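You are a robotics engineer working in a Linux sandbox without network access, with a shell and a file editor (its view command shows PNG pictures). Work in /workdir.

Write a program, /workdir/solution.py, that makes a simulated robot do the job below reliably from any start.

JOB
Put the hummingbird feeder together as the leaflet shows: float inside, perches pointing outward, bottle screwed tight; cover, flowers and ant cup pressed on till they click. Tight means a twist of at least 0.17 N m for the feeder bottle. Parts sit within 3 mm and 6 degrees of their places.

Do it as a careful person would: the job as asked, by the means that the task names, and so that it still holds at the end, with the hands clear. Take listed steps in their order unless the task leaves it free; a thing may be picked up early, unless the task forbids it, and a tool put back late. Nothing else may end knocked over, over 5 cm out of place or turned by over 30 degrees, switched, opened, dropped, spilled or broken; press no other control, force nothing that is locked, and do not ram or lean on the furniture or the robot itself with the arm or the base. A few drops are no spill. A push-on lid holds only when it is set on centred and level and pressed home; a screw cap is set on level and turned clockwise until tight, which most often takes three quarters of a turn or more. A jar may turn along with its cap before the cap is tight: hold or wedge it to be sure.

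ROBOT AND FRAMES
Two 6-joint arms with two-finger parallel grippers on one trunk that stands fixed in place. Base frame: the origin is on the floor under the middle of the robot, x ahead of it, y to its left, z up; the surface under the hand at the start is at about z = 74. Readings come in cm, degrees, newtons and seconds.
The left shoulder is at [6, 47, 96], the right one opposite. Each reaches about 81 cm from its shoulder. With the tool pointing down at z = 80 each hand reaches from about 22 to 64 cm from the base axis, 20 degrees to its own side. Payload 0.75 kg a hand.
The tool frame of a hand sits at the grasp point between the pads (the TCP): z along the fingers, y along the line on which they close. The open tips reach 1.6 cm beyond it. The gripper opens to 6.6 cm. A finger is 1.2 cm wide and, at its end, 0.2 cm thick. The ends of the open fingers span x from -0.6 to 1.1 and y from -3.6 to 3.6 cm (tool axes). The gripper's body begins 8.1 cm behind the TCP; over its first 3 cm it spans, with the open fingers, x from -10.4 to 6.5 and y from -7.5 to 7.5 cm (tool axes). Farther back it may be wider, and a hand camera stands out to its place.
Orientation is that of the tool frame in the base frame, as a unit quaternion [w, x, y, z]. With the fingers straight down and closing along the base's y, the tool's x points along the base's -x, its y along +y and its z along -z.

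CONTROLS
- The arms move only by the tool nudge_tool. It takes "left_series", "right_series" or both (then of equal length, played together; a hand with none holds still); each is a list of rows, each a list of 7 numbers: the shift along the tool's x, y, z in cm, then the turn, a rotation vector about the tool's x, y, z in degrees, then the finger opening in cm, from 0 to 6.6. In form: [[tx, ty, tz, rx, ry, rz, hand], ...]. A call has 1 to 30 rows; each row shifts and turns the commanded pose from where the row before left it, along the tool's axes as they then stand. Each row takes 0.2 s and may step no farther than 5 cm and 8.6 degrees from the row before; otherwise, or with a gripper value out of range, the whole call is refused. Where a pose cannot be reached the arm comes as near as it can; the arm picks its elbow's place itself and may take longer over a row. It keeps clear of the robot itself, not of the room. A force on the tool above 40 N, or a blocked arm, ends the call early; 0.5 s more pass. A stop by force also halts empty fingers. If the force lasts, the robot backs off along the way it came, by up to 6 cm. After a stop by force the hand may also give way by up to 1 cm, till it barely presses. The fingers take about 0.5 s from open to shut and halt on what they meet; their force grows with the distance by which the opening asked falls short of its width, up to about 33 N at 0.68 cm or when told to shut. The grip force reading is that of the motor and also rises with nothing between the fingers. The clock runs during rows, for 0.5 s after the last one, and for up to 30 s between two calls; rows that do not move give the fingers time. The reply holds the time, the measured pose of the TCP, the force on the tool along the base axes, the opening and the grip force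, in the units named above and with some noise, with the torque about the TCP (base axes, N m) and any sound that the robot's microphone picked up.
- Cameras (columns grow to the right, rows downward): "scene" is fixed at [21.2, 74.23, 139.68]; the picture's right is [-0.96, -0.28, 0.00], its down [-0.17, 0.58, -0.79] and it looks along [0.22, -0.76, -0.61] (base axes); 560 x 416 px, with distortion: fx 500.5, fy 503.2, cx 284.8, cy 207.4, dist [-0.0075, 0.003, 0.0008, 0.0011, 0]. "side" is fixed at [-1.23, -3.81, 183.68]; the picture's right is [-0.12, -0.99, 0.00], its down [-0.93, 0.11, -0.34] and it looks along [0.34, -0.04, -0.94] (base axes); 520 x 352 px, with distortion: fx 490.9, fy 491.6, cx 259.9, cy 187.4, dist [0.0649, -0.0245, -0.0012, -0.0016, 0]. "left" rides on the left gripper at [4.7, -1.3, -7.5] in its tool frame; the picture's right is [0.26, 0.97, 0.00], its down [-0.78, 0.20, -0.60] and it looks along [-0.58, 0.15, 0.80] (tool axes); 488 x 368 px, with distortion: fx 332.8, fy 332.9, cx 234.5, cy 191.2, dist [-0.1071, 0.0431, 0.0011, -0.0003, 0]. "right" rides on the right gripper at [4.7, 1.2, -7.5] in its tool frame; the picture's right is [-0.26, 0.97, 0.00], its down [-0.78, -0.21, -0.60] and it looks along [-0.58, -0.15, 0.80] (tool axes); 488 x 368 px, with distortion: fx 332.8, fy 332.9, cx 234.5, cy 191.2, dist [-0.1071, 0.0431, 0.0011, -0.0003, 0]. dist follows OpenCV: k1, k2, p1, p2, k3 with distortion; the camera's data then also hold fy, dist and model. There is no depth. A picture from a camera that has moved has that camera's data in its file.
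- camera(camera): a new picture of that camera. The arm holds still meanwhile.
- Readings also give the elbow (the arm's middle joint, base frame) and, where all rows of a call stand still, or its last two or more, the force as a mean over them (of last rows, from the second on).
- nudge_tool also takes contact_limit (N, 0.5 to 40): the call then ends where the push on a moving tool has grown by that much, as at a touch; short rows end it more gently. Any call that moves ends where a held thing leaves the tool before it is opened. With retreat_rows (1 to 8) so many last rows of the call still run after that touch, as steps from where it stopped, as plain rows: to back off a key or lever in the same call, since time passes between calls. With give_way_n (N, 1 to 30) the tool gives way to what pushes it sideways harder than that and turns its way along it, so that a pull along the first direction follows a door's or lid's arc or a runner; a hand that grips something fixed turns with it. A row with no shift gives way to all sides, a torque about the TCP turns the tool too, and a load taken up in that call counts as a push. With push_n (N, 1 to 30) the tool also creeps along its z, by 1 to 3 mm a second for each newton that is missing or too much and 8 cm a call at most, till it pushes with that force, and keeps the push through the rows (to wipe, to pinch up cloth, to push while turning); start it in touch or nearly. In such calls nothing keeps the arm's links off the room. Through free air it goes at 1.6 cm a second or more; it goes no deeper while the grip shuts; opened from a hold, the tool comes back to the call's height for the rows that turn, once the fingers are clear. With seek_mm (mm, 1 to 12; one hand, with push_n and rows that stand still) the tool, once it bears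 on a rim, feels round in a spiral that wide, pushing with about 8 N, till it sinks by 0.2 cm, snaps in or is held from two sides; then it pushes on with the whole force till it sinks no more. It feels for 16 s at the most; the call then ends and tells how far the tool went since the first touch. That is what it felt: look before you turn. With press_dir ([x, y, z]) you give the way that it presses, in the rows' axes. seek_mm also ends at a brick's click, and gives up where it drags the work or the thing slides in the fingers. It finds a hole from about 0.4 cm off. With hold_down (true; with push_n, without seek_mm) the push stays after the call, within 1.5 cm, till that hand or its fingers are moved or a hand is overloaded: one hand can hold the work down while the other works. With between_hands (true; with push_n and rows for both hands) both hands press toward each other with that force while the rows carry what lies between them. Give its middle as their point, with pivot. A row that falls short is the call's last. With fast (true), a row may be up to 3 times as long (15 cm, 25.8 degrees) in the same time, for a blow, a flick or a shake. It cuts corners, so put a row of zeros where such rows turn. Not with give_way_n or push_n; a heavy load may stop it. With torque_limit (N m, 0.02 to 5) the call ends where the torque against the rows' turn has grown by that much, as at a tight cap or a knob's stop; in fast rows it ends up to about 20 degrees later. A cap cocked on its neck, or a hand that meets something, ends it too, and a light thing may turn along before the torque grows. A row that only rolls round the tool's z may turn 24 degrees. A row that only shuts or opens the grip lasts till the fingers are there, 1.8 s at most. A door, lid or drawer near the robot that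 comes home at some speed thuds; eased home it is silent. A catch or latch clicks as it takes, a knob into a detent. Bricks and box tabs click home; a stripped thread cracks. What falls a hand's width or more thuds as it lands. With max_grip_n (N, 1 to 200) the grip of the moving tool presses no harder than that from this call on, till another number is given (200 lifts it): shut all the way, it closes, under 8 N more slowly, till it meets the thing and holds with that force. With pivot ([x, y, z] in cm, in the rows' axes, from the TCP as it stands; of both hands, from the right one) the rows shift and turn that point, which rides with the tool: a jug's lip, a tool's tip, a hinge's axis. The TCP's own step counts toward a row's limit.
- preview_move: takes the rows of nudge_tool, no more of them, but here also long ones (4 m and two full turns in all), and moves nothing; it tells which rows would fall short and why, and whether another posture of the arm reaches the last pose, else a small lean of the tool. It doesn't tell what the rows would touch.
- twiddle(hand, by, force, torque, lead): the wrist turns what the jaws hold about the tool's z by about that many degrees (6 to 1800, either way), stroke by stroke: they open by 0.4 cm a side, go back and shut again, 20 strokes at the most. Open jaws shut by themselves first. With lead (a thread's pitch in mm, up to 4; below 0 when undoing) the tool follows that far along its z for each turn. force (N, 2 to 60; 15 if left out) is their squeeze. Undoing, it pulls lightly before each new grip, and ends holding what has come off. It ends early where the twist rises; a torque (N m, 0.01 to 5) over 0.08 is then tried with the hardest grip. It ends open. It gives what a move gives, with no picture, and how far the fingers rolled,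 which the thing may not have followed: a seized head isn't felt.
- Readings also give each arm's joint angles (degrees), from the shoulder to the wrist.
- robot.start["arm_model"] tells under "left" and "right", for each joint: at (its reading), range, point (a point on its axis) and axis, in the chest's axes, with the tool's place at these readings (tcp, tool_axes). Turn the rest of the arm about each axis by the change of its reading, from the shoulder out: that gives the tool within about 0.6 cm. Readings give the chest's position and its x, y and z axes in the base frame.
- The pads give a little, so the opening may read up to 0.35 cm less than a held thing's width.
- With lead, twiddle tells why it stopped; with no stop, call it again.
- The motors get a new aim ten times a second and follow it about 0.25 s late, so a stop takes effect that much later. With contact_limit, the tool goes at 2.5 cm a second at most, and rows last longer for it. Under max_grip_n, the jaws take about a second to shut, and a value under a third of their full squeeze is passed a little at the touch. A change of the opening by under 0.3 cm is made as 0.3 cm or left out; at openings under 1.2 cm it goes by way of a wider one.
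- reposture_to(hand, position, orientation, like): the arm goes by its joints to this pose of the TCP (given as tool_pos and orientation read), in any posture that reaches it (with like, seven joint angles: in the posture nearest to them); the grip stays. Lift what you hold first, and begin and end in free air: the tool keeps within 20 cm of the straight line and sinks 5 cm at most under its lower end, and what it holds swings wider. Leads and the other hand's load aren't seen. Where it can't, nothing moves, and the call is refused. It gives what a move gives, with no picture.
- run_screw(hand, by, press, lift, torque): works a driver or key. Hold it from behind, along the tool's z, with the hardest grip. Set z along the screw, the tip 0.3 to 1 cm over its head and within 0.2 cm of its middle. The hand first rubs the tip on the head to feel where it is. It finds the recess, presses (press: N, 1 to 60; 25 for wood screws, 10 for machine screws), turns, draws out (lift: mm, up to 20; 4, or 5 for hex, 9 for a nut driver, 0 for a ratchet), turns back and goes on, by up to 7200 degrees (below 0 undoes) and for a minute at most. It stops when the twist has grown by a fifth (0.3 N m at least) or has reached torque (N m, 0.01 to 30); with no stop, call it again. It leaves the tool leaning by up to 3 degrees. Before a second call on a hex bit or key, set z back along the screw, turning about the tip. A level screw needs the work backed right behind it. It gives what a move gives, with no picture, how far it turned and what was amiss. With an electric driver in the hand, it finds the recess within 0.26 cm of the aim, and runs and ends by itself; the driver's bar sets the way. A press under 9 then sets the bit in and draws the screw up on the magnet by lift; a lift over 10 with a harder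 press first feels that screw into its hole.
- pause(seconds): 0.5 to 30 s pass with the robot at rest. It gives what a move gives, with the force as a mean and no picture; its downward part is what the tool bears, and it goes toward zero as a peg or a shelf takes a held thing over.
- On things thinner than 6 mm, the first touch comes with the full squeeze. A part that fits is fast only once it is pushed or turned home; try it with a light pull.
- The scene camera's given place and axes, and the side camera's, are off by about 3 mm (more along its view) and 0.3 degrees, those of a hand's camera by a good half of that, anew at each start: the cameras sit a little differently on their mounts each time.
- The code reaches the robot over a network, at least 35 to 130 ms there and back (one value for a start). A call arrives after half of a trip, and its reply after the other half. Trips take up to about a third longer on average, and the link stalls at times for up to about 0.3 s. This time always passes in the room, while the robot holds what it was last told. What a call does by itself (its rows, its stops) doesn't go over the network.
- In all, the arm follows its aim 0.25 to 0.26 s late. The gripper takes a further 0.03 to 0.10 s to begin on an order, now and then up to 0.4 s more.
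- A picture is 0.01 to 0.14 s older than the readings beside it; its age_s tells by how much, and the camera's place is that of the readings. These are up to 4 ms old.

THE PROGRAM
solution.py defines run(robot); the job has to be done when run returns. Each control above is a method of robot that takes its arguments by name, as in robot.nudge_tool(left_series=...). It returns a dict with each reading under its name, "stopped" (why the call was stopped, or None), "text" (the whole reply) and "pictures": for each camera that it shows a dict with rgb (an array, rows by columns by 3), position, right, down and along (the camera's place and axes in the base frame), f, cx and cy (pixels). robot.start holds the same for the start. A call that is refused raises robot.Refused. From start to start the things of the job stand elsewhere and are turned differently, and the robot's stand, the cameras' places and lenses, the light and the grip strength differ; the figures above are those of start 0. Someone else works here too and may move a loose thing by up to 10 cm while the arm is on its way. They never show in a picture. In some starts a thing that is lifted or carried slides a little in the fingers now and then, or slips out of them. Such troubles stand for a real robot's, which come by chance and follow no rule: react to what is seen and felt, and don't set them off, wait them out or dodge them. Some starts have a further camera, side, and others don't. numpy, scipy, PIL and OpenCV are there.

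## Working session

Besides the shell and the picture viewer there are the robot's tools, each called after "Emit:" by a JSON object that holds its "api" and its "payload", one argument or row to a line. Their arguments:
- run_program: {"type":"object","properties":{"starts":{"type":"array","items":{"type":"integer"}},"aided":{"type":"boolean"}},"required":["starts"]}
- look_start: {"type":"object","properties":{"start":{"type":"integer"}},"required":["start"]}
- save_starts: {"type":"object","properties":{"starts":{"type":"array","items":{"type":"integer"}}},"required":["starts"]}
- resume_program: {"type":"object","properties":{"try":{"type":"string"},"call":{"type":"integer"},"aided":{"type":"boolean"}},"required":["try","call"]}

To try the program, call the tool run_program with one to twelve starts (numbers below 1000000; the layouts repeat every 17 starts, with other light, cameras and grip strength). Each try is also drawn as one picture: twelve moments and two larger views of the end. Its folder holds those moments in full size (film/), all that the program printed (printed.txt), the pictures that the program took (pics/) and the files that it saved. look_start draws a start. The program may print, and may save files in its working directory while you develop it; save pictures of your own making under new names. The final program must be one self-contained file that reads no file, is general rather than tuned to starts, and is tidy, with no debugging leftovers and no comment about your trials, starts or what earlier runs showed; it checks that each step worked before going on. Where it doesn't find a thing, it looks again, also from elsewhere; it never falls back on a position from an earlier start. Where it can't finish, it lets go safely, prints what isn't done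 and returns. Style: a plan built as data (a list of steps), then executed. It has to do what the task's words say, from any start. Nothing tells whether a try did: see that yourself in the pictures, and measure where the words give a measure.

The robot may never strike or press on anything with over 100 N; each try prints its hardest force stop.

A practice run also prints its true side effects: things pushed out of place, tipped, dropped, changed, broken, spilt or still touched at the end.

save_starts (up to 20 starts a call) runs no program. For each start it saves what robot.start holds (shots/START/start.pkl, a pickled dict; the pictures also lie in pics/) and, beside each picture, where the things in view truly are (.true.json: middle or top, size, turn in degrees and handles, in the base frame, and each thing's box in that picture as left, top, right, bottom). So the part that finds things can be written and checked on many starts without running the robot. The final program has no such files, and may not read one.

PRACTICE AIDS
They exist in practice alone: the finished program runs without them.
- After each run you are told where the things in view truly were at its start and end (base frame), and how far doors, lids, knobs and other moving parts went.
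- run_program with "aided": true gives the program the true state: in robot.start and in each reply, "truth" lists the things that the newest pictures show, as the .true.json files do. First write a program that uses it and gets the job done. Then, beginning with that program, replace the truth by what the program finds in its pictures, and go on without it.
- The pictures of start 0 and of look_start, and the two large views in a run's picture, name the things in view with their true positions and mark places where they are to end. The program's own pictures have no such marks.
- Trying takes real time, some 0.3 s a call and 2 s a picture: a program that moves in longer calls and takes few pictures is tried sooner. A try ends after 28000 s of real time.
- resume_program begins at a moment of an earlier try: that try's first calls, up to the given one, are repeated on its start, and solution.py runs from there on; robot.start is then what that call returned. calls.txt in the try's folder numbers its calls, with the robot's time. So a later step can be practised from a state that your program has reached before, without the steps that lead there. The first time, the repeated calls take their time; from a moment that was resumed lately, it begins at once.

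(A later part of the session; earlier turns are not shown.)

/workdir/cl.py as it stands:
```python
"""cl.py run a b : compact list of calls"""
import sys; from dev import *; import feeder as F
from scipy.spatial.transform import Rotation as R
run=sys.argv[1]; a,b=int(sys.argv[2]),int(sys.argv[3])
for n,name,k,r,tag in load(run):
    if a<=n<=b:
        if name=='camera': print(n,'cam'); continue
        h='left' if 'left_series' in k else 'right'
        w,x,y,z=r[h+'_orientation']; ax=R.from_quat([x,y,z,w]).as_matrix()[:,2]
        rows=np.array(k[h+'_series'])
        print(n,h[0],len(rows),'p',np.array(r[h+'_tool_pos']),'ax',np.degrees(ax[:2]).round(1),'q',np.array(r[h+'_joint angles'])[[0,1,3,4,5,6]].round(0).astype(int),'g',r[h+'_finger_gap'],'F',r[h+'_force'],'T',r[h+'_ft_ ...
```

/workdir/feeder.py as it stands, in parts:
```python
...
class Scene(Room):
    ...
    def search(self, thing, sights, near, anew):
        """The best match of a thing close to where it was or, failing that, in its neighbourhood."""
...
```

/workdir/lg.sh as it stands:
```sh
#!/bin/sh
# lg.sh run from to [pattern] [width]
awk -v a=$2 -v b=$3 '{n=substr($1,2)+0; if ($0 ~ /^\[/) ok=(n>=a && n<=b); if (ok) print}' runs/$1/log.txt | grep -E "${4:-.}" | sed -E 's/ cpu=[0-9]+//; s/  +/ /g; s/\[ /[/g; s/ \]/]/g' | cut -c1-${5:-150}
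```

View /workdir/view/a.png

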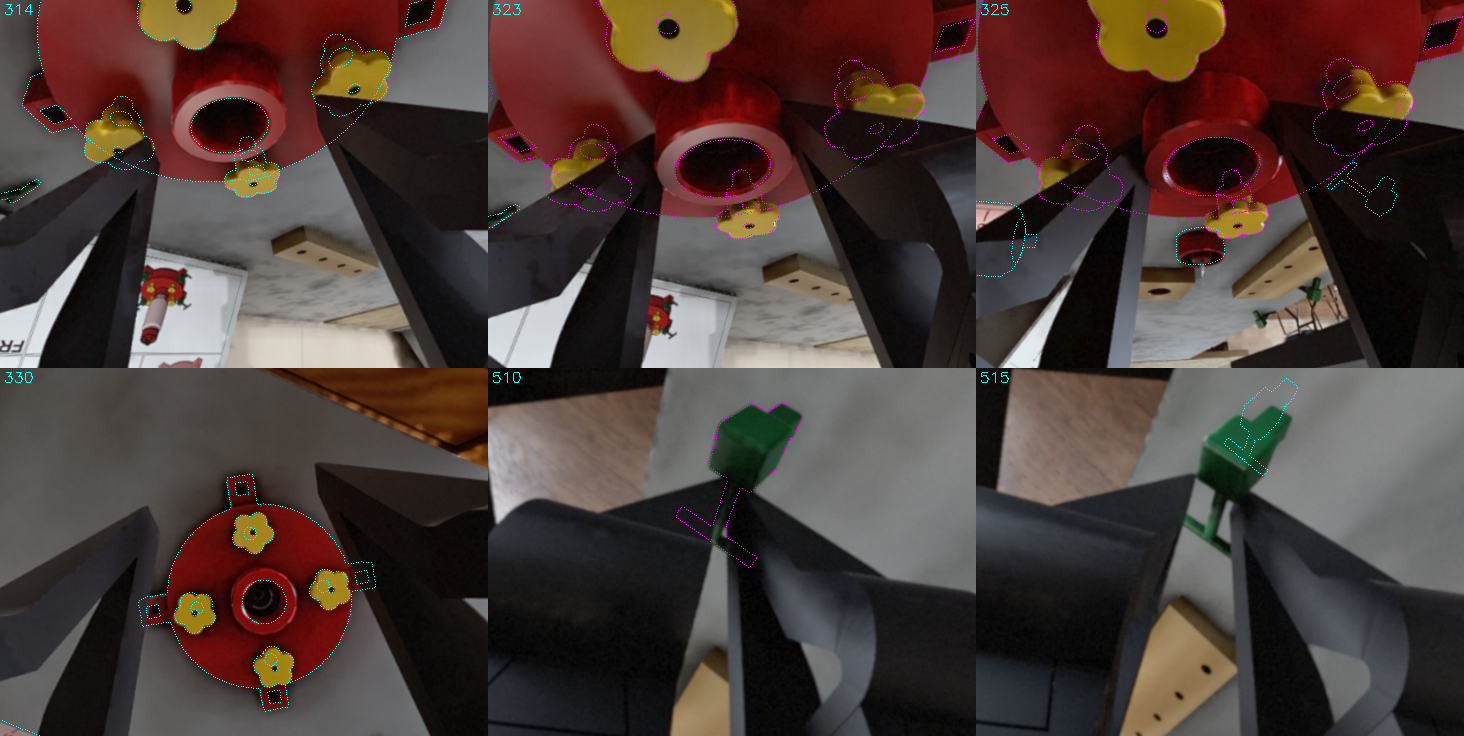

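```bash
cd /workdir && ./lg.sh 020_start5 100 200 "MOVE|PRINT|SINK|send|locate|measure" 200 | tail -32; python cl.py 020_start5 146 149; python cl.py 020_start5 165 168
```

```text
[114 t=185] locate base True [0.14 -0.03 0.13 0.04 -0.03 0.24] score 0.96 share 0.93 pts 118 ERR [0.1 0. 0.] tilt 0/0
[117 t=189] measure_held cover 1.00/115 [-0.01 0. -0.04 -0.17 -0.08 0.06] ERR [0.1 0. 0.1] tilt 0/0
[117 t=189] locate base True [0.01 -0.05 -0.06 0.07 -0. -0.11] score 0.98 share 1.00 pts 62 ERR [0.1 -0. -0.] tilt 0/0
[132 t=204] SINK -0.01 snapped 1 0:-0.11,0.04,0.56/0 0:-0.01,-0.05,0.33/-1 0:0.04,-0.11,0.19/1 0:0.12,-0.16,0.22/4 1:0.09,-0.13,0.21/5 5:0.12,-0.15,0.17/8 8:0.13,-0.18,0.15/12 12:0.15,-0.19,0.14/15 15
[136 t=209] locate feeder True [0.19 -0.35 0.01 -0.03 0.01 -0.23] score 0.95 share 0.91 pts 396 ERR [0.1 -0.1 -0.] tilt 0/0
[136 t=209] locate feeder True [-0. 0. -0. -0. 0.02 0.03] score 0.94 share 0.91 pts 395 ERR [0.1 -0.1 -0.] tilt 0/0
[136 t=209] locate feeder True [0. 0. -0. 0.01 -0. 0.] score 0.94 share 0.91 pts 396 ERR [0.1 -0.1 -0.] tilt 0/0
[136 t=209] MOVE better_site -114.4 feeder right w 3.9 tilts 45 45 from [53.28 7.93 76.49] up [-0. 0. 1.] to [39.4 -47.6 74.] 
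[140 t=226] locate feeder True [-0.14 0.02 0.06 0.05 -0.07 0.2] score 0.87 share 0.76 pts 254 ERR [-0.1 -0. 0.] tilt 0/0
[143 t=228] locate feeder True [0.02 0.02 -0.02 0.01 -0.17 0.01] score 0.85 share 0.72 pts 511 ERR [-0. -0. 0.] tilt 0/0
[147 t=232] measure_held feeder 0.65/187 [-0.05 -0.01 0.01 -0.01 0.27 -0.03] ERR [-0. -0. 0.] tilt 1/1
[148 t=236] send right 30 {} gap 3.78 F [0.5, 1.7, -1.5] T [-0.05, -0.01, -0.05] {'stopped': 'stopped in row 6 (right hand): the arm was blocked; the commanded pose is now the measured one'}
[148 t=236] PRINT the right arm was stopped: stopped in row 6 (right hand): the arm was blocked; the commanded pose is now the measured one
[152 t=240] measure_held feeder 0.71/202 [0.01 -0.02 -0.01 -0.15 0.05 -0.01] ERR [-0. -0.1 0.] tilt 0/0
[157 t=248] locate feeder True [0.39 0.24 0.09 -0.01 -0.19 0.13] score 0.93 share 0.88 pts 378 ERR [0.1 -0. 0.1] tilt 0/0
[157 t=248] MOVE better_site -115.1 feeder right w 3.9 tilts 38 37 from [52.59 6.45 76.6] up [0. -0. 1.] to [39.4 -47.6 74.] 
[159 t=254] locate feeder True [-0.08 0.02 -0.04 -0.03 0.05 -0.1] score 0.90 share 0.81 pts 295 ERR [0. -0. 0.] tilt 0/0
[162 t=257] locate feeder True [-0.01 -0.01 -0.05 -0.09 -0.12 -0.1] score 0.85 share 0.70 pts 515 ERR [0. -0. -0.] tilt 0/0
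[166 t=260] measure_held feeder 0.60/185 [-0. 0.1 0.07 0.58 -0.45 -0.24] ERR [-0.2 -0.2 0.1] tilt 0/0
[167 t=264] send right 28 {} gap 3.78 F [-3.2, -3.2, -2.1] T [0.01, -0.09, 0.0] {'stopped': 'stopped in row 8 (right hand): the arm was blocked; the commanded pose is now the measured one'}
[167 t=264] PRINT the right arm was stopped: stopped in row 8 (right hand): the arm was blocked; the commanded pose is now the measured one
[171 t=268] measure_held feeder 0.66/204 [0.03 0.03 -0.08 0.09 -0.34 0.25] ERR [-0.1 -0.1 0.] tilt 0/0
[176 t=276] locate feeder True [0.4 0.28 0.07 0.04 -0.07 0.55] score 0.93 share 0.89 pts 345 ERR [0.1 -0. 0.1] tilt 0/0
[176 t=276] MOVE better_site -115.0 feeder right w 3.9 tilts 38 37 from [52.61 6.49 76.58] up [0. -0. 1.] to [39.4 -47.6 74.] 
[178 t=282] locate feeder True [-0.12 -0.04 -0.04 -0.03 -0.01 0.04] score 0.91 share 0.83 pts 306 ERR [-0. -0. 0.] tilt 0/0
[181 t=284] locate feeder True [0.01 0.01 -0. 0.09 -0.16 0.04] score 0.90 share 0.80 pts 605 ERR [-0. -0. 0.] tilt 0/0
[186 t=289] measure_held feeder 0.71/222 [0.01 0.05 0.02 0.29 -0.4 0.13] ERR [-0.1 -0. 0.] tilt 0/0
[188 t=297] measure_held feeder 0.67/209 [0.1 -0.02 -0.05 -0.38 -0.37 0.34] ERR [0.1 -0. 0.] tilt 1/1
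[193 t=304] locate feeder True [0.13 -0.12 0.11 -0.07 -0.09 -0.56] score 0.93 share 0.88 pts 352 ERR [0.1 -0. 0.1] tilt 0/0
[193 t=304] MOVE next_move 3.1 flower right w 2.48 tilts 30 30 from [35.38 12.91 75.23] up [0. -0. 1.] to [39.61 -43.42 76.27] 
[195 t=314] locate flower True [-0.06 0.04 -0.17 0.56 -0.07 0.82] score 0.93 share 0.94 pts 94 ERR [0.2 0. -0.1] tilt 1/0
[198 t=316] locate flower True [0.01 0.04 -0.02 0.44 -0.39 0.06] score 0.92 share 0.92 pts 198 ERR [0.2 0.1 -0.2] tilt 1/0
146 r 4 p [53.1   7.2  81.12] ax [23.6 32.1] q [48 62 45  8 29 -7] g 3.81 F [3.2, 5.0, -5.0] T [0.07, -0.04, -0.04]  
147 cam
148 r 30 p [52.87  7.09 88.77] ax [20.5 28.9] q [48 62 29  5 51 -4] g 3.78 F [0.5, 1.7, -1.5] T [-0.05, -0.01, -0.05]  stopped in row 6 (righ
149 r 1 p [52.85  7.05 88.52] ax [20.4 28.9] q [48 62 29  5 51 -4] g 3.78 F [0.9, 2.4, -0.9] T [-0.06, 0.02, -0.01]  
165 r 4 p [52.59  6.19 81.44] ax [24.2 24.9] q [49 63 40 -3 40 10] g 3.78 F [3.9, 4.9, -3.6] T [-0.06, 0.09, 0.04]  
166 cam
167 r 28 p [52.02  2.31 83.26] ax [18.8 15.2] q [48 62 35 -5 59 17] g 3.78 F [-3.2, -3.2, -2.1] T [0.01, -0.09, 0.0]  stopped in row 8 (righ
168 r 1 p [52.02  2.25 83.34] ax [18.9 15.1] q [48 62 34 -5 59 17] g 3.78 F [-3.8, -4.3, -1.5] T [0.04, -0.09, 0.0]  
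```

```bash
cd /workdir && ./lg.sh 020_start5 200 1200 "STEP|MOVE|PRINT|SINK" 150
```

```text
[232 t=353] SINK 0.62 snapped 0 0:0.02,0.04,1.32/1 0:0.07,0.03,1.19/0 0:0.09,-0.04,1.03/1 0:0.03,0.00,0.85/2 0:-0.07,0.03,0.64/3 0:-0.05,0.02,0.63/10 
[259 t=379] SINK 0.66 snapped 0 0:0.06,0.03,1.11/0 0:0.02,0.04,0.90/0 0:-0.02,0.03,0.75/2 0:-0.02,0.01,0.67/4 0:-0.01,0.01,0.66/8 1:0.00,0.01,0.66/11 
[288 t=406] SINK 0.67 snapped 0 0:0.10,-0.06,1.12/0 0:0.02,-0.01,0.92/2 0:-0.04,-0.03,0.65/6 0:-0.04,-0.03,0.63/10 1:-0.03,-0.03,0.63/11 1:0.05,-0.02,
[317 t=433] SINK 0.62 snapped 0 0:-0.16,0.07,0.88/0 0:0.09,-0.04,0.72/-0 0:0.13,-0.07,0.63/3 0:0.13,-0.07,0.63/6 1:0.13,-0.07,0.63/7 1:0.14,-0.06,0.62
[342 t=457] SINK 0.64 snapped 0 0:-0.15,0.01,1.04/2 0:-0.15,-0.01,0.76/1 0:-0.11,0.03,0.67/9 0:-0.10,0.03,0.67/9 1:-0.10,0.04,0.66/14 1:-0.02,0.03,0.6
[343 t=458] PRINT the flower does not go home
[353 t=474] MOVE next_move 0.1 flower right w 2.48 tilts 1 0 from [55.23 -44.63 75.11] up [-0.02 -0.01 1.] to [39.81 -43.73 76.36] 
[379 t=506] SINK -0.14 snapped 1 0:0.06,-0.03,1.18/2 0:0.01,-0.04,1.03/1 0:0.08,-0.03,0.86/2 0:0.13,-0.03,0.70/2 0:-0.02,-0.04,0.48/1 0:-0.00,-0.05,0.
[381 t=509] STEP 5 press flower 2 on
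[381 t=509] MOVE next_move 6.8 flower left w 2.48 tilts 15 15 from [59.12 22.11 75.23] up [0. 0. 1.] to [43.17 -2.76 74.] RELAY
[398 t=537] MOVE next_move 0.4 flower right w 2.48 tilts 7 7 from [43.31 -2.59 75.15] up [-0.01 -0.01 1.] to [39.76 -52.08 76.3] 
[404 t=554] MOVE next_move 6.4 flower right w 2.54 tilts 16 52 from [35.29 -6.67 74.7] up [-0.75 -0.55 0.37] to [39.76 -52.08 76.3] 
[435 t=591] SINK 0.15 snapped 0 0:0.10,-0.04,1.38/1 0:0.07,-0.08,1.20/0 0:0.05,-0.02,1.03/1 0:0.06,0.03,0.82/1 0:0.07,0.01,0.66/1 0:0.04,0.03,0.42/2 0
[462 t=618] SINK 0.09 snapped 0 0:0.00,0.06,0.95/1 0:-0.02,-0.02,0.82/1 0:-0.03,-0.05,0.63/1 0:-0.12,-0.09,0.38/2 0:-0.19,-0.13,0.17/1 0:-0.06,-0.15,0
[495 t=652] SINK 0.05 snapped 0 0:0.03,-0.03,1.21/0 0:-0.03,-0.04,1.02/1 0:-0.06,-0.04,0.86/1 0:-0.06,-0.09,0.72/2 0:-0.11,-0.09,0.61/3 0:-0.11,-0.09,
[521 t=679] SINK 0.57 snapped 0 0:0.02,0.04,1.21/1 0:-0.01,-0.01,1.03/1 0:-0.10,-0.04,0.76/1 0:0.03,0.01,0.57/4 0:0.05,-0.00,0.56/9 1:0.05,-0.00,0.55/
[546 t=705] SINK -0.05 snapped 0 0:0.06,0.04,1.20/1 0:0.05,0.06,1.02/1 0:0.00,0.01,0.80/2 0:-0.05,-0.02,0.59/1 0:-0.04,-0.04,0.45/2 0:0.05,-0.15,0.33/
[547 t=706] PRINT the flower does not go home
[558 t=723] MOVE next_move 6.5 flower right w 2.54 tilts 13 52 from [35.52 -6.71 74.68] up [-0.73 -0.54 0.41] to [39.48 -52.08 76.17] 
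[587 t=758] SINK 0.05 snapped 0 0:-0.02,-0.00,1.12/2 0:0.02,-0.05,0.89/2 0:-0.03,-0.00,0.65/0 0:-0.02,0.05,0.43/0 0:-0.01,0.02,0.27/0 0:-0.03,0.02,0.0
[610 t=781] SINK 0.02 snapped 0 0:-0.11,-0.02,0.87/1 0:-0.22,-0.07,0.56/2 0:0.04,0.02,0.24/0 0:-0.01,0.02,0.05/5 0:-0.00,-0.02,0.06/8 3:0.00,-0.02,0.0
[634 t=806] SINK -0.01 snapped 0 0:0.25,-0.01,1.45/1 0:0.11,-0.08,1.00/1 0:-0.01,-0.13,0.80/1 0:0.02,-0.06,0.63/1 0:-0.02,0.02,0.34/0 0:0.00,-0.01,0.1
[656 t=829] SINK -0.04 snapped 0 0:0.01,-0.08,1.41/-1 0:0.04,0.04,1.20/1 0:0.08,-0.00,1.06/2 0:-0.01,-0.01,0.81/1 0:-0.00,0.08,0.57/1 0:0.02,0.06,0.38
[675 t=849] SINK -0.03 snapped 0 0:-0.02,0.02,1.22/0 0:0.07,0.05,0.94/1 0:0.07,0.14,0.64/0 0:-0.02,0.07,0.29/1 0:-0.09,-0.04,0.00/4 0:-0.06,-0.04,-0.0
[676 t=850] PRINT the flower does not go home
[687 t=864] MOVE next_move 4.5 flower right w 2.54 tilts 30 37 from [54.55 -43.06 74.95] up [0.29 0.88 0.38] to [43.94 -47.83 76.19] 
[712 t=895] SINK -0.12 snapped 1 0:-0.01,0.02,1.20/1 0:0.02,0.00,0.96/0 0:-0.08,0.01,0.65/0 0:-0.11,-0.03,0.38/1 0:-0.13,-0.00,0.07/1 0:-0.09,-0.03,0.
[714 t=898] STEP 6 press flower 3 on
[714 t=898] MOVE next_move 6.6 flower left w 2.48 tilts 0 0 from [49.49 25.26 75.23] up [-0. 0. 1.] to [37.28 9.18 74.] RELAY
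[731 t=925] MOVE next_move 1.9 flower right w 2.48 tilts 22 22 from [37.31 9.2 75.12] up [-0.01 0.01 1.] to [39.6 -51.83 76.2] 
[767 t=973] SINK 0.65 snapped 0 0:0.05,-0.04,1.23/1 0:-0.07,-0.01,0.94/1 0:0.05,-0.01,0.68/1 0:0.06,-0.04,0.63/10 1:0.04,-0.04,0.64/12 1:0.17,-0.07,0.
[792 t=997] SINK 0.70 snapped 0 0:0.04,-0.02,1.19/1 0:0.13,0.03,1.01/1 0:0.17,-0.00,0.91/2 0:0.10,0.01,0.77/1 0:0.09,0.00,0.73/8 1:0.10,0.00,0.72/9 1:
[823 t=1026] SINK -0.24 snapped 1 0:-0.23,-0.21,1.03/0 0:-0.03,-0.12,0.82/0 0:-0.08,-0.05,0.69/4 0:0.02,-0.08,0.68/6 1:0.03,-0.08,0.68/9 1:0.02,-0.08,
[825 t=1029] STEP 7 press flower 4 on
[825 t=1029] MOVE next_move 7.1 flower left w 2.48 tilts 15 15 from [64.04 40.93 75.23] up [-0. -0. 1.] to [43.17 -2.76 74.] RELAY
[842 t=1055] MOVE next_move 0.4 flower right w 2.48 tilts 7 7 from [43.33 -2.74 75.1] up [0.01 -0. 1.] to [35.79 -47.28 76.35] 
[870 t=1093] SINK -0.08 snapped 1 0:-0.08,0.01,1.17/1 0:-0.06,0.03,0.86/1 0:-0.06,-0.00,0.59/1 0:-0.08,0.02,0.29/1 0:0.04,-0.01,0.04/3 0:0.05,-0.01,0.
[872 t=1096] STEP 8 stand the feeder where the other parts reach it
[872 t=1096] MOVE better_site inf
[872 t=1096] STEP 9 set perch 1 in, pointing outward
[872 t=1096] MOVE next_move 1.8 perch right w 1.3 tilts 23 15 from [47.82 -35.57 74.56] up [-0.61 -0. 0.79] to [32.32 -47.46 76.66] 
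[902 t=1133] SINK 0.07 snapped 0 0:-0.06,0.01,1.95/0 0:-0.28,0.02,1.58/2 0:-0.25,0.04,1.55/15 1:-0.24,0.04,1.54/15 1:-0.21,0.02,1.54/18 1:-0.19,0.02,1
[905 t=1135] STEP 10 set perch 2 in, pointing outward
[905 t=1135] MOVE next_move 2.7 perch right w 1.3 tilts 18 20 from [57.2 -21.32 74.56] up [-0.61 -0. 0.79] to [39.5 -55.42 76.6] 
[932 t=1166] SINK 0.20 snapped 0 0:-0.18,0.01,1.79/1 0:0.02,0.03,1.59/0 0:-0.03,0.04,1.38/1 0:-0.03,0.02,1.19/1 0:0.02,0.02,1.02/1 0:0.02,0.01,0.65/1 
[935 t=1169] STEP 11 set perch 3 in, pointing outward
[935 t=1169] MOVE next_move 6.0 perch left w 1.3 tilts 3 3 from [38.35 0.41 74.56] up [-0.61 0. 0.79] to [38.88 0.21 76.03] RELAY
[955 t=1204] MOVE next_move 1.8 perch right w 1.3 tilts 28 10 from [38.03 0.24 74.41] up [-0.61 -0. 0.79] to [40.39 -40.5 76.69] 
[980 t=1241] SINK 0.05 snapped 0 0:-0.02,-0.05,1.83/2 0:-0.06,-0.04,1.52/1 0:-0.04,-0.01,1.27/1 0:-0.13,-0.04,1.06/2 0:-0.02,-0.00,0.71/2 0:-0.03,-0.0
[983 t=1244] STEP 12 set perch 4 in, pointing outward
[983 t=1244] MOVE next_move 16.3 perch right w 0.4 tilts 38 42 from [64.21 -17.19 74.56] up [-0.61 0. 0.79] to [38.27 0.25 76.92] RELAY
[1001 t=1270] MOVE next_move 1.9 perch right w 1.3 tilts 27 10 from [38.31 0.04 74.49] up [-0.6 -0. 0.8] to [47.77 -48.09 76.64] 
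[1028 t=1301] SINK -0.07 snapped 0 0:-0.04,0.03,1.82/1 0:-0.10,0.04,1.50/0 0:-0.04,0.05,1.38/2 0:0.03,0.02,1.30/3 0:0.00,0.03,1.05/2 0:0.00,0.02,0.66/
[1031 t=1304] STEP 13 set the bottle into the neck
[1031 t=1304] MOVE next_move 1.3 bottle right w 5.2 tilts 23 22 from [58.46 -9.15 80.93] up [0.01 0.01 1.] to [40.25 -47.93 77.98] 
[1057 t=1340] SINK 0.26 snapped 0 0:-0.07,-0.05,1.27/0 0:0.01,-0.03,1.13/1 0:0.02,-0.08,1.03/2 0:-0.10,-0.03,0.82/-0 0:-0.06,0.03,0.69/1 0:0.03,-0.05,
[1062 t=1345] STEP 14 screw the bottle tight
[1124 t=1449] STEP 15 press the ant cup on
[1126 t=1451] MOVE next_move 1.5 ant cup right w 4.6 tilts 0 0 from [58.06 -35.13 74.93] up [0. 0. 1.] to [40.68 -47.88 88.94] 
[1161 t=1502] SINK 0.03 snapped 1 0:0.00,-0.01,1.07/0 0:0.01,-0.02,0.85/0 0:0.05,-0.00,0.52/1 0:0.04,-0.00,0.29/1 0:0.05,-0.01,0.19/5 0:0.08,-0.02,0.1
[1163 t=1504] STEP 16 check the perches
[1166 t=1508] PRINT the right arm was stopped: out of reach
```

```bash
cd /workdir && cat > stats.py <<'P'
import re,glob,sys,collections
rows=collections.defaultdict(list)
for d in sorted(sum([glob.glob(f'runs/{r}_start*') for r in sys.argv[1:]],[])):
    cur=None
    for l in open(d+'/log.txt'):
        m=re.search(r'MOVE next_move (\S+) (.+?) (left|right) w (\S+) tilts (\d+) (\d+).* to \[\s*(\S+)\s+(\S+)',l)
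        if m:
            sh=(6,47 if m[3]=='left' else -47); dist=((float(m[7])-6)**2+(float(m[8])-sh[1])**2)**.5
            cur=[d[5:].replace('_start','s'),m[4],int(m[6]),round(dist),[]]
            if 'RELAY' not in l: rows[m[2]].append(cur)
        m=re.search(r'SINK (\S+) snapped (\S+) (.*)',l)
        if m and cur: cur[4].append('%s%s/%d'%(m[1],'*' if int(m[2])>0 else '',len(m[3].split())))
for k,v in rows.items():
    print('==',k)
    by=collections.defaultdict(list)
    for r in v:
        if r[4]: by[r[2]//8*8].append(r)
    for t in sorted(by):
        first=[r for r in by[t] if len(r[4])==1]
        print(' tilt',t,'n',len(by[t]),'first go',len(first),'steps',[int(r[4][0].split('/')[1]) for r in first])
        for r in by[t]:
            if len(r[4])>1: print('     ',*r[:4],' '.join(r[4]))
P
python stats.py 019 020; ./lg.sh 020_start5 232 260 "SINK|locate|measure" 600
```

```text
== float
 tilt 0 n 11 first go 10 steps [11, 9, 11, 9, 8, 9, 12, 10, 10, 7]
      019s3 1.45 7 41 1.85/19 0.18/16
 tilt 8 n 2 first go 2 steps [21, 8]
 tilt 16 n 2 first go 2 steps [10, 11]
 tilt 24 n 1 first go 1 steps [8]
== cover
 tilt 0 n 10 first go 10 steps [12, 11, 9, 15, 12, 11, 11, 10, 12, 12]
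 tilt 8 n 3 first go 3 steps [10, 12, 11]
 tilt 16 n 2 first go 2 steps [10, 11]
 tilt 24 n 2 first go 1 steps [14]
      019s0 3.9 30 67 -0.06/21 0.14/20
== flower
 tilt 0 n 48 first go 46 steps [7, 10, 10, 12, 10, 13, 15, 9, 10, 9, 9, 11, 13, 11, 11, 10, 10, 15, 9, 11, 8, 12, 11, 10, 12, 9, 13, 8, 9, 13, 9, 9, 9, 9, 9, 10, 11, 10, 10, 12, 14, 12, 9, 12, 11, 12]
      020s15 2.48 0 57 1.14/16 1.17/16 1.23/16 0.32*/22
      020s7 2.48 0 52 0.82/18 -0.09*/12
 tilt 8 n 7 first go 6 steps [9, 11, 11, 8, 11, 11]
      020s4 2.48 15 62 0.66/18 -0.21*/12
 tilt 16 n 6 first go 4 steps [16, 13, 14, 15]
      019s0 2.48 22 65 0.85/19 -0.05*/10
      020s5 2.48 22 34 0.65/18 0.70/19 -0.24*/21
 tilt 24 n 2 first go 0 steps []
      019s0 2.48 30 68 0.09/15 0.08/12
      020s5 2.48 30 34 0.62/20 0.66/19 0.67/18 0.62/18 0.64/18
 tilt 32 n 2 first go 2 steps [7, 10]
 tilt 48 n 2 first go 0 steps []
      020s5 2.54 52 34 0.15/17 0.09/16 0.05/22 0.57/19 -0.05/17
      020s5 2.54 52 34 0.05/14 0.02/13 -0.01/18 -0.04/16 -0.03/13
== perch
 tilt 0 n 3 first go 2 steps [10, 12]
      020s11 1.3 5 56 1.54/16 -0.01/10
 tilt 8 n 35 first go 27 steps [18, 14, 12, 10, 9, 8, 12, 15, 9, 14, 11, 11, 14, 10, 14, 18, 10, 9, 7, 10, 14, 10, 10, 16, 9, 12, 10]
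      019s6 1.3 15 53 1.56/18 0.06/15
      019s8 1.3 15 57 1.39/20 -0.13/8
      020s10 1.3 15 47 1.61/15 0.08/7
      020s14 1.3 15 52 1.62/16 0.11/8
      020s15 1.3 10 51 1.39/16 1.36/18 1.34/18 1.38/17 1.41/17
      020s15 1.3 15 51 1.48/16 -0.03/13
      020s15 1.3 10 54 1.35/17 -0.07/9
      020s7 1.3 10 47 1.66/16 0.17/9
 tilt 16 n 14 first go 12 steps [13, 9, 13, 8, 10, 10, 9, 10, 14, 11, 10, 16]
      019s13 0.4 23 49 0.70/13 0.59/13
      019s8 0.4 17 51 1.12/20 1.10/11 1.10/17 1.13/16 1.08/7
 tilt 24 n 20 first go 4 steps [10, 8, 13, 13]
      019s0 1.3 25 58 0.54/6 0.45/6 0.48/8 0.54/9 1.50/16
      019s12 1.3 30 27 0.57/17 0.70/15 1.69/17 1.95/16 0.86/16
      019s12 1.3 30 26 0.88/8 1.03/12 1.07/7 1.06/6 1.71/18
      019s12 1.3 30 25 0.95/9 1.00/7 1.05/7 1.07/10 1.09/5
      019s12 1.3 30 24 1.02/8 0.88/8 0.85/9 0.78/9 0.87/9
      019s12 1.3 30 24 1.01/11 1.09/16 1.11/18 1.08/9 1.06/8
      019s12 1.3 30 23 0.59/10 1.03/20 0.62/7 0.72/6 0.80/9
      019s13 1.3 25 58 0.74/9 1.63/17 1.60/17 0.99/9 1.02/6
      019s2 1.3 30 53 0.79/7 0.85/7 0.86/6 0.90/13 0.94/7
      019s2 1.3 30 53 0.75/9 0.80/6 0.80/6 0.85/9 0.89/7
      019s2 1.3 25 50 0.47/9 0.53/8 0.59/13 0.55/8 0.63/9
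      019s2 1.3 30 48 0.52/12 0.55/12 0.60/12 0.69/8 0.77/14
      019s6 1.3 25 54 0.48/8 0.62/10 0.61/9 0.86/13 0.65/12
      019s6 1.3 30 52 1.07/5 1.10/16 1.13/17 1.65/16 1.66/17
      019s6 1.3 30 52 1.08/8 1.59/16 1.07/19 1.09/13 1.67/17
      019s6 1.3 25 53 1.57/17 0.60/11 0.97/6 0.82/12 1.07/9
 tilt 32 n 1 first go 0 steps []
      019s2 1.3 35 54 1.09/16 1.09/11 1.08/13 1.03/7 1.01/7
 tilt 40 n 1 first go 0 steps []
      019s2 0.4 47 48 0.61/21 1.19/18 1.25/17 0.14/7
== bottle
 tilt 0 n 4 first go 4 steps [17, 9, 7, 8]
 tilt 16 n 1 first go 1 steps [9]
 tilt 40 n 1 first go 1 steps [8]
 tilt 48 n 3 first go 1 steps [10]
      019s12 5.2 52 29 1.09/17 0.03/9
      020s10 5.2 53 52 1.04/20 -0.07/12
 tilt 56 n 1 first go 1 steps [11]
== ant cup
 tilt 0 n 8 first go 8 steps [8, 8, 10, 8, 10, 10, 10, 12]
 tilt 8 n 1 first go 1 steps [23]
 tilt 24 n 1 first go 1 steps [12]
[232 t=353] SINK 0.62 snapped 0 0:0.02,0.04,1.32/1 0:0.07,0.03,1.19/0 0:0.09,-0.04,1.03/1 0:0.03,0.00,0.85/2 0:-0.07,0.03,0.64/3 0:-0.05,0.02,0.63/10 1:-0.04,0.01,0.63/10 1:-0.04,0.01,0.63/10 1:-0.03,0.00,0.62/18 1:-0.04,0.02,0.63/9 1:-0.03,0.02,0.62/13 1:-0.04,0.02,0.64/8 1:0.08,0.02,0.63/9 1:0.12,0.02,0.62/15 1:-0.02,-0.04,0.64/8 1:0.00,-0.04,0.61/17 1:-0.00,-0.04,0.62/15 1:0.01,-0.03,0.62/9 1:0.01,-0.03,0.62/13 0:0.02,-0.02,0.63/5
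[235 t=355] measure_held flower 0.81/81 [0.03 -0.03 0. -0.22 0.02 -0.15] ERR [0.2 0.1 -0.1] tilt 1/2
[235 t=355] locate feeder True [0.11 0.08 -0. 0.04 0.01 -0.52] score 0.84 share 0.70 pts 98 ERR [0.1 -0.3 0.2] tilt 0/0
[238 t=358] measure_held flower 0.56/57 [-0.03 0. 0.04 -0.39 0.12 0.] ERR [0.2 0.1 -0.1] tilt 0/1
[238 t=358] locate feeder True [-0.06 -0.02 -0.01 0.01 0.02 0.43] score 0.74 share 0.53 pts 79 ERR [0.1 -0.3 0.2] tilt 0/0
[259 t=379] SINK 0.66 snapped 0 0:0.06,0.03,1.11/0 0:0.02,0.04,0.90/0 0:-0.02,0.03,0.75/2 0:-0.02,0.01,0.67/4 0:-0.01,0.01,0.66/8 1:0.00,0.01,0.66/11 1:0.01,0.01,0.65/12 1:0.02,0.00,0.65/18 1:0.01,0.00,0.66/12 1:0.02,0.01,0.66/14 1:0.02,0.01,0.65/14 1:0.02,0.01,0.65/17 1:0.01,0.02,0.65/14 1:0.01,0.01,0.66/10 1:0.04,0.01,0.64/18 1:0.03,0.02,0.65/16 1:0.04,0.04,0.67/10 1:0.13,0.06,0.66/11 0:0.14,0.06,0.67/8
```

```bash
cd /workdir && ./lg.sh 020_start15 375 445 "MOVE|SINK|locate|measure" 330 | sed -E 's/(SINK.{200}).*/\1/' | head -24; ./lg.sh 020_start15 150 300 "MOVE|SINK|locate|measure" 170 | grep -B8 -A6 "SINK 1.14"
```

```text
[391 t=518] SINK 1.39 snapped 0 0:-0.01,0.09,1.40/6 0:-0.00,0.09,1.39/10 1:0.01,0.10,1.39/10 1:0.02,0.11,1.39/11 1:0.02,0.12,1.39/10 1:0.04,0.13,1.38/17 1:0.03,0.14,1.39/11 1:0.07,0.16,1.38/18 1:0.07,0.18,1.39/13 1:0
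[394 t=521] measure_held perch 0.91/29 [0. 0.02 -0. -0.03 0.44 -0.47] ERR [-0.2 -0.1 -0.1] tilt 3/3
[394 t=521] locate feeder True [0.04 0.07 0.05 0.01 0.02 0.11] score 0.98 share 1.00 pts 119 ERR [-0.1 -0.1 0.] tilt 0/0
[397 t=524] measure_held perch 0.63/19 [0.05 -0. -0. 0.21 0.28 -0.66] ERR [-0.1 -0.1 -0.1] tilt 1/1
[397 t=524] locate feeder True [0. 0. -0.02 -0.07 -0.02 -0.01] score 0.79 share 0.64 pts 55 ERR [-0.1 -0.1 0.] tilt 0/0
[415 t=543] SINK 1.36 snapped 0 0:-0.06,-0.10,1.87/0 0:-0.12,-0.11,1.62/1 0:-0.10,-0.09,1.40/0 0:0.00,0.14,1.36/2 1:0.01,0.13,1.36/5 1:0.01,0.13,1.36/6 1:0.01,0.14,1.36/6 1:0.02,0.15,1.34/11 1:0.02,0.13,1.36/4 1:0.03
[418 t=546] measure_held perch 0.94/29 [-0.04 0. 0. 0. 0.59 -0.47] ERR [-0.1 -0.1 -0.1] tilt 4/5
[418 t=546] locate feeder True [-0.01 -0.02 -0. 0.08 -0.01 0.1] score 0.98 share 0.98 pts 129 ERR [-0.1 -0.1 0.] tilt 0/0
[421 t=549] measure_held perch 0.74/23 [0.03 -0.01 0.04 -0.18 0.49 -0.76] ERR [-0.2 -0.2 -0.1] tilt 1/2
[421 t=549] locate feeder True [-0.01 0.03 0.04 -0.08 0.04 -0.15] score 0.79 share 0.64 pts 53 ERR [-0.1 -0.1 0.1] tilt 0/0
[444 t=572] SINK 1.34 snapped 0 0:0.05,0.08,1.65/1 0:0.04,0.10,1.47/1 0:0.04,0.06,1.36/5 0:0.12,0.13,1.35/7 1:0.13,0.14,1.34/7 1:0.13,0.14,1.34/9 1:0.14,0.17,1.33/13 1:0.16,0.18,1.32/15 1:0.16,0.22,1.33/5 1:0.18,0.25
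[240 t=352] MOVE next_move 0.1 flower left w 2.48 tilts 0 0 from [49.34 43.86 75.23] up [-0. 0. 1.] to [35.29 -2.02 76.17] 
[243 t=363] locate flower True [0.08 -0.01 -0.16 -0.53 -0.69 1.24] score 0.94 share 0.91 pts 86 ERR [0.1 -0. -0.1] tilt 1/0
[246 t=365] locate flower True [-0.09 -0.01 -0. -0.53 -0.1 0.16] score 0.81 share 0.69 pts 142 ERR [0. -0. -0.1] tilt 1/0
[250 t=369] measure_held flower 0.91/88 [-0.12 -0.13 0.06 0.54 -1. -0.92] ERR [0.1 -0.1 -0.1] tilt 2/2
[252 t=374] measure_held flower 0.95/88 [-0.04 -0.33 0.36 -3.05 1.12 -0.03] ERR [-0. -0.2 0.3] tilt 5/1
[252 t=374] locate feeder True [0.16 -0.11 0.05 0.06 -0.06 0.09] score 0.95 share 0.92 pts 244 ERR [-0. -0.1 0.] tilt 0/0
[255 t=376] measure_held flower 0.85/99 [-0.02 -0. 0.01 0.03 0.04 0.07] ERR [-0. -0.3 0.2] tilt 0/6
[255 t=376] locate feeder True [0.02 -0.04 -0.04 -0.01 0.11 -0.15] score 0.91 share 0.84 pts 274 ERR [-0. -0.2 0.] tilt 0/0
[273 t=394] SINK 1.14 snapped 0 0:-0.05,0.13,1.18/1 1:-0.04,0.12,1.16/4 1:0.04,0.03,1.16/4 1:0.06,0.02,1.15/13 1:0.05,0.01,1.16/5 1:0.06,0.01,1.15/12 1:0.03,-0.05,1.14/14
[276 t=396] measure_held flower 0.77/92 [0.03 -0. 0.04 0.05 -0.1 -0.03] ERR [-0. -0.4 0.3] tilt 0/7
[276 t=396] locate feeder True [0.02 -0.03 0.08 -0.16 -0.16 0.42] score 0.94 share 0.90 pts 256 ERR [-0.1 -0.1 0.1] tilt 0/0
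[279 t=398] measure_held flower 0.78/90 [-0.04 -0.01 -0.02 0.14 -0.03 -0.04] ERR [-0.1 -0.4 0.2] tilt 0/7
[279 t=398] locate feeder True [-0.03 0.01 -0.1 0.22 0.16 -0.15] score 0.90 share 0.83 pts 269 ERR [-0.1 -0.1 -0.] tilt 0/0
[299 t=418] SINK 1.17 snapped 0 0:0.08,-0.11,1.16/10 0:0.08,-0.11,1.15/12 1:0.08,-0.12,1.16/10 1:0.12,-0.19,1.14/9 1:0.14,-0.22,1.15/10 1:0.17,-0.27,1.16/9 1:0.17,-0.30,1
```

```bash
cd /workdir && cat > st2.py <<'P'
import re,glob,sys,collections
out=[]
for d in sorted(sum([glob.glob(f'runs/{r}_start*') for r in sys.argv[2:]],[])):
    cur=None
    for l in open(d+'/log.txt'):
        m=re.search(r'MOVE next_move (\S+) (.+?) (left|right) w (\S+) tilts (\d+) (\d+)',l)
        if m: cur=dict(kind=m[2],w=m[4],tilt=int(m[6]),first=True,held=None,fe=None)
        m=re.search(r'measure_held .* (\S+)/(\d+) ',l)
        if m and cur: cur['held']=int(m[2])
        m=re.search(r'locate (feeder|base) (\w+).* pts (\d+)',l)
        if m and cur: cur['fe']=int(m[3])
        m=re.search(r'SINK (\S+) snapped (\S+) (.*)',l)
        if m and cur and cur['first'] and cur['kind']==sys.argv[1] and cur['tilt']<24 and cur['w']!='0.4':
            cur['first']=False; tr=m[3].split(); 
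            stuck=sum(1 for a in tr if float(a.split(',')[2].split('/')[0])>1.3 and float(a.split('/')[1])>3)
            out.append((cur['held'],cur['fe'],cur['tilt'],float(m[1]),stuck))
for o in sorted(out): print(o,end=' ')
P
python st2.py perch 019 020; cat src/30_vision.py
```

```text
(14, 66, 0, -0.09, 0) (20, 57, 10, 1.39, 16) (24, 63, 10, 0.21, 3) (25, 44, 10, 1.66, 14) (25, 55, 10, -0.07, 0) (25, 64, 10, 1.35, 15) (25, 74, 5, 1.54, 14) (28, 34, 15, -0.01, 0) (30, 36, 15, 0.05, 5) (31, 44, 15, 0.11, 0) (32, 54, 15, -0.04, 1) (34, 46, 15, 1.39, 10) (109, 6, 20, 0.24, 0) (125, 42, 5, -0.02, 0) (133, 22, 15, -0.02, 0) (135, 22, 15, 0.01, 0) (136, 15, 20, 0.26, 1) (137, 20, 20, 0.19, 0) (143, 12, 20, 0.17, 0) (145, 17, 20, 0.08, 0) (145, 22, 15, 0.04, 0) (146, 11, 15, -0.01, 0) (146, 36, 10, 0.05, 0) (147, 16, 20, 0.14, 5) (149, 22, 15, 1.48, 14) (150, 13, 20, 0.29, 2) (152, 24, 15, 1.56, 11) (154, 16, 15, 0.19, 4) (154, 21, 20, 0.33, 0) (154, 27, 20, 0.2, 0) (156, 15, 20, 0.07, 0) (156, 17, 15, 0.04, 1) (156, 20, 15, -0.02, 8) (156, 22, 15, 0.07, 7) (162, 13, 20, 0.22, 2) (162, 31, 20, 0.08, 0) (164, 16, 15, 1.62, 14) (164, 36, 15, 0.04, 0) (165, 29, 15, -0.0, 0) (166, 17, 15, -0.01, 2) (166, 21, 15, 0.17, 0) (166, 26, 15, 0.1, 0) (166, 31, 15, 0.06, 1) (169, 21, 15, 1.61, 13) (171, 21, 15, 0.01, 0) (172, 22, 15, 0.06, 0) (174, 21, 15, 0.23, 0) (176, 17, 15, -0.0, 0) (177, 23, 15, 0.12, 0) (180, 20, 15, 0.0, 0) # ---------------------------------------------------------------- pictures

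CONTRAST = {'red': (1, -0.6, -0.4), 'pink': (1, -0.6, -0.4), 'green': (-0.8, 0.7, -0.2), 'yellow': (0.5, 0.5, -1),
            'tan': (1, 0, -1), 'white': (1 / 3, 1 / 3, 1 / 3), 'dark': (-1 / 3, -1 / 3, -1 / 3)}
RESTING = np.array([1.5, 1.5, 0.03, 0.2, 0.2, 15])
KNOWN = np.array([1.5, 1.5, 0.08, 1, 1, 15])
LOOSE = np.array([1.5, 1.5, 1.5, 8, 8, 15])
LEVEL = np.array([0.4, 0.4, 0.08, 0.15, 0.15, 2])
SEATED = np.array([0.06, 0.06, 0.06, 1, 1, 2])
HELD = np.array([0.1, 0.1, 0.1, 1.5, 1.5, 2])
SLID = np.array([0.4, 0.1, 0.4, 2, 6, 2])


def has_colour(pixels, colour):
    red, green, blue = np.moveaxis(pixels, -1, 0)
    level = np.maximum(np.maximum(red, green), blue) + 12
    warm, cool = (red - green) / level, (green - blue) / level
    if colour == 'red':
        return (warm > 0.3) & (cool < 0.15)
    if colour == 'pink':
        return (warm > 0.06) & (cool < 0.06) | (level > 250)
    if colour == 'green':
        return (cool - warm > 0.2) & (warm < -0.08) & (cool > 0.03)
    if colour == 'yellow':
        return (warm > 0) & (warm < 0.42) & (cool > 0.36)
    if colour == 'tan':
        return (warm > 0) & (warm + cool > 0.2) & (cool > 0.1) & (cool < 0.42)
    return (np.abs(warm) < 0.13) & (np.abs(cool) < 0.13) & (np.abs(warm + cool) < 0.22)


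def sample(image, spots):
    spots = spots.astype(np.float32)
    return cv2.remap(image, spots[..., 0], spots[..., 1], cv2.INTER_LINEAR, borderMode=cv2.BORDER_REPLICATE)


def project(lens, points):
    """Pixels of points given in the camera's frame."""
    return points[..., :2] / np.maximum(points[..., 2:], 0.5) * lens[[0, 1], [0, 1]] + lens[:2, 2]


def silhouette(lens, size, pose, solids):
    """The pixels covered by solids that have this pose in the camera's frame."""
    mask = np.zeros(size[::-1], np.uint8)
    for solid in solids:
        corners = np.clip(project(lens, apply(pose, solid)), -4000, 4000)
        cv2.fillConvexPoly(mask, cv2.convexHull(np.int32(np.round(corners * 16))), 1, shift=4)
    return mask


def grown(mask, pixels):
    return cv2.dilate(mask, cv2.getStructuringElement(cv2.MORPH_ELLIPSE, (2 * pixels + 1,) * 2))


def finger_mask(arm, gap):
    fingers = [np.vstack([finger(gap, side, z) for z in (PAD[2], -4.5, -6.2)]) for side in (-1, 1)]
    bumps = [box((0, 2.6), side * (gap / 2 + np.array([0, 2.2])), (-6.2, -4.4)) for side in (-1, 1)]
    return grown(silhouette(arm.lens, arm.picture_size, inv(arm.eye), fingers + bumps), 5)


class View:
    """A picture of a hand camera, freed of distortion and colour cast."""

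    def __init__(self, arm, data):
        self.arm, self.lens, self.size = arm, arm.lens, arm.picture_size
        camera = pose_from([data['right'], data['down'], data['along']], data['position'])
        self.q = arm.angles(camera @ inv(arm.mount))
        maps = cv2.initUndistortRectifyMap(self.lens, np.array(data['dist'], float), None, self.lens,
                                           tuple(map(int, self.size)), cv2.CV_32FC1)
        self.image = cv2.remap(cv2.GaussianBlur(data['rgb'] / arm.cast, (0, 0), 0.6), *maps, cv2.INTER_LINEAR)
        self.masks, self.blocked = {}, finger_mask(arm, arm.gap)
        self.blocked[:3] = self.blocked[-3:] = self.blocked[:, :3] = self.blocked[:, -3:] = 1

    @property
    def camera(self):
        return self.arm.tool(self.q) @ self.arm.eye

    def pixels(self, points):
        return project(self.lens, apply(inv(self.camera), points))

    def on_level(self, pixels, height):
        """Where the rays through these pixels meet a level plane."""
        camera = self.camera
        rays = np.concatenate([pixels, np.ones_like(pixels[..., :1])], -1) @ inv(self.lens).T @ camera[:3, :3].T
        return origin(camera) + rays * ((height - camera[2, 3]) / np.minimum(rays[..., 2], -1e-3))[..., None]

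    def coloured(self, colour):
        """The pixels of a colour; white is grey that is clearly brighter than the table round it."""
        if colour not in self.masks:
            mask = has_colour(self.image, colour)
            if colour == 'white':
                light = self.image.mean(2)
                table = np.where(mask & (self.blocked == 0), light, np.nan)[::4, ::4]
                table = np.uint8(np.nan_to_num(table, nan=np.nanmedian(np.r_[table.ravel(), 60])).clip(0, 255))
                span = int(np.clip(1.1 * self.lens[0, 0] / (self.camera[2, 3] - TABLE), 8, 60))
                mask &= light > 1.25 * cv2.resize(cv2.medianBlur(table, 2 * span + 1), light.shape[::-1])
            self.masks[colour] = cv2.morphologyEx(np.uint8(mask), cv2.MORPH_OPEN, np.ones((3, 3), np.uint8))
        return self.masks[colour]

    def covered(self, pose, solids):
        return silhouette(self.lens, self.size, inv(self.camera) @ pose, solids)

    def hiding(self, things, margin=3):
        """The pixels taken up by the fingers and these things."""
        mask = np.zeros_like(self.blocked)
        for thing in things:
            mask |= self.covered(thing.pose, thing.kind.bulk.solids)
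        return grown(mask, margin) | self.blocked

    def outline(self, pose, solids):
        """Points along the outline of the solids, in the camera's frame, with their outward normals in the picture."""
        pose, points, normals = inv(self.camera) @ pose, [], []
        for solid in solids:
            corners = apply(pose, solid)
            pixels = project(self.lens, corners)
            order = cv2.convexHull(pixels.astype(np.float32), returnPoints=False).ravel()
            order = np.r_[order, order[0]]
            sides = np.diff(pixels[order], axis=0)
            lengths = np.r_[0, np.cumsum(norm(sides))]
            marks = np.arange(1, lengths[-1], max(2.5, lengths[-1] / 400))
            points.append(np.transpose([np.interp(marks, lengths, values) for values in corners[order].T]))
            normals.append(unit(sides[:, ::-1] * [1, -1])[np.searchsorted(lengths, marks) - 1])
        points, normals = np.vstack(points), np.vstack(normals)
        if not len(points):
            return points, normals
        beyond = (project(self.lens, points) + 2 * normals)[:, None]
        keep = sample(silhouette(self.lens, self.size, pose, solids), beyond)[:, 0] == 0
        return points[keep], normals[keep]

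    def edges(self, pixels, normals, colour, reach):
        """How far outward from each pixel the colour ends, and whether such an edge is there."""
        steps = np.arange(-reach - 3, reach + 3.1, 0.5)
        strip = sample(self.image, pixels[:, None] + normals[:, None] * steps[:, None])
        level = strip @ np.float32(CONTRAST[colour])
        drop = level[:, 4:-8] - level[:, 8:-4]
        if colour == 'dark':
            drop *= level[:, 2:-10] > 0.65 * level[:, 10:-2]
        elif colour != 'white':
            inside = has_colour(strip, colour)
            shaded = inside | (strip.max(-1) < 12)
            drop *= (shaded[:, 2:-10] | shaded[:, 4:-8]) & ~(inside[:, 10:-2] & inside[:, 12:])
        steps = steps[6:-6]
        best = np.clip((drop * np.exp(-0.5 * (steps / reach) ** 2)).argmax(1), 1, len(steps) - 2)
        rows = np.arange(len(best))
        before, at, after = (np.abs(level[rows, best + k + 5] - level[rows, best + k + 7]) for k in (-1, 0, 1))
        fine = np.clip(0.5 * (before - after) / np.minimum(before - 2 * at + after, -1e-6), -1.5, 1.5)
        return steps[best] + 0.5 * fine, drop[rows, best] > 3

    def misfit(self, kind, pose, hidden, reach):
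        """The picture's edges against a model: how they move with its pose, their offsets and which were found."""
        camera, result = self.camera, [np.zeros((0, 8))]
        for colour, solids in ((kind.colour, kind.solids), *kind.patches.items()):
            points, normals = self.outline(pose, solids)
            if not len(points) or colour == 'dark' and axis_of(pose) @ unit(origin(camera) - origin(pose)) < 0.3:
                continue
            pixels = project(self.lens, points)
            offsets, found = self.edges(pixels, normals, colour, reach)
            free = sample(hidden, np.stack([pixels, pixels + normals * (offsets * found)[:, None]], 1)).max(1) == 0
            slope = np.c_[normals, -(normals * points[:, :2]).sum(1) / points[:, 2]] * self.lens[0, 0] / points[:, 2:]
            slope = slope @ camera[:3, :3].T
            lever = np.radians(np.cross(apply(camera, points) - origin(pose), slope))
            result.append(np.c_[slope, lever, offsets, found][free])
        return np.vstack(result)


@dataclass
class Match:
    """A fitted pose, how firmly the edges fix it, and the share and number of edge points that agree."""
    pose: np.ndarray
    firmness: np.ndarray
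    share: float
    points: int
    score: float = 0.0


def fit(sights, kind, pose, spread, reaches=(8, 5, 3, 2, 2), axes=np.eye(3), worth=np.inf):
    """Fits a model to the edges in (view, hidden pixels) pairs.

    `spread` tells how far it may stray along and about the `axes`; the edges count as `worth` points at the most.
    """
    start, both = pose, np.kron(np.eye(2), axes)
    prior = both @ np.diag(1 / np.square(spread)) @ both.T
    for reach in reaches:
        rows = np.vstack([view.misfit(kind, pose, hidden, reach) for view, hidden in sights])
        slopes, offsets, found, step = rows[:, :6], rows[:, 6], rows[:, 7], np.zeros(6)
        for _ in range(4):
            weights = found / (1 + ((offsets - slopes @ step) / max(reach / 3, 0.6)) ** 2) / max(reach / 3, 1) ** 2
            weights *= min(1, worth / (found.sum() + 1))
            firmness = (slopes.T * weights) @ slopes
            step = np.linalg.solve(firmness + prior, (slopes.T * weights) @ offsets - prior @ twist_to(start, pose))
        pose = twisted(pose, step)
    agree = int((found * (np.abs(offsets - slopes @ step) < 1.2)).sum())
    return Match(pose, firmness, agree / max(len(rows), 1), agree)


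def remove_cast(arm, views):
    """Balances a camera's colours so that the table in front of the robot is grey."""
    spots = grid(np.arange(32, 48), np.arange(-40, 50), [TABLE])[:, None]
    pixels = np.vstack([sample(view.image, view.pixels(spots))[sample(view.blocked, view.pixels(spots)) == 0]
                        for view in views]) + 1
    cast = np.median(pixels / pixels.mean(1, keepdims=True), axis=0)
    arm.cast = arm.cast * cast
    for view in views:
        view.image /= cast
```

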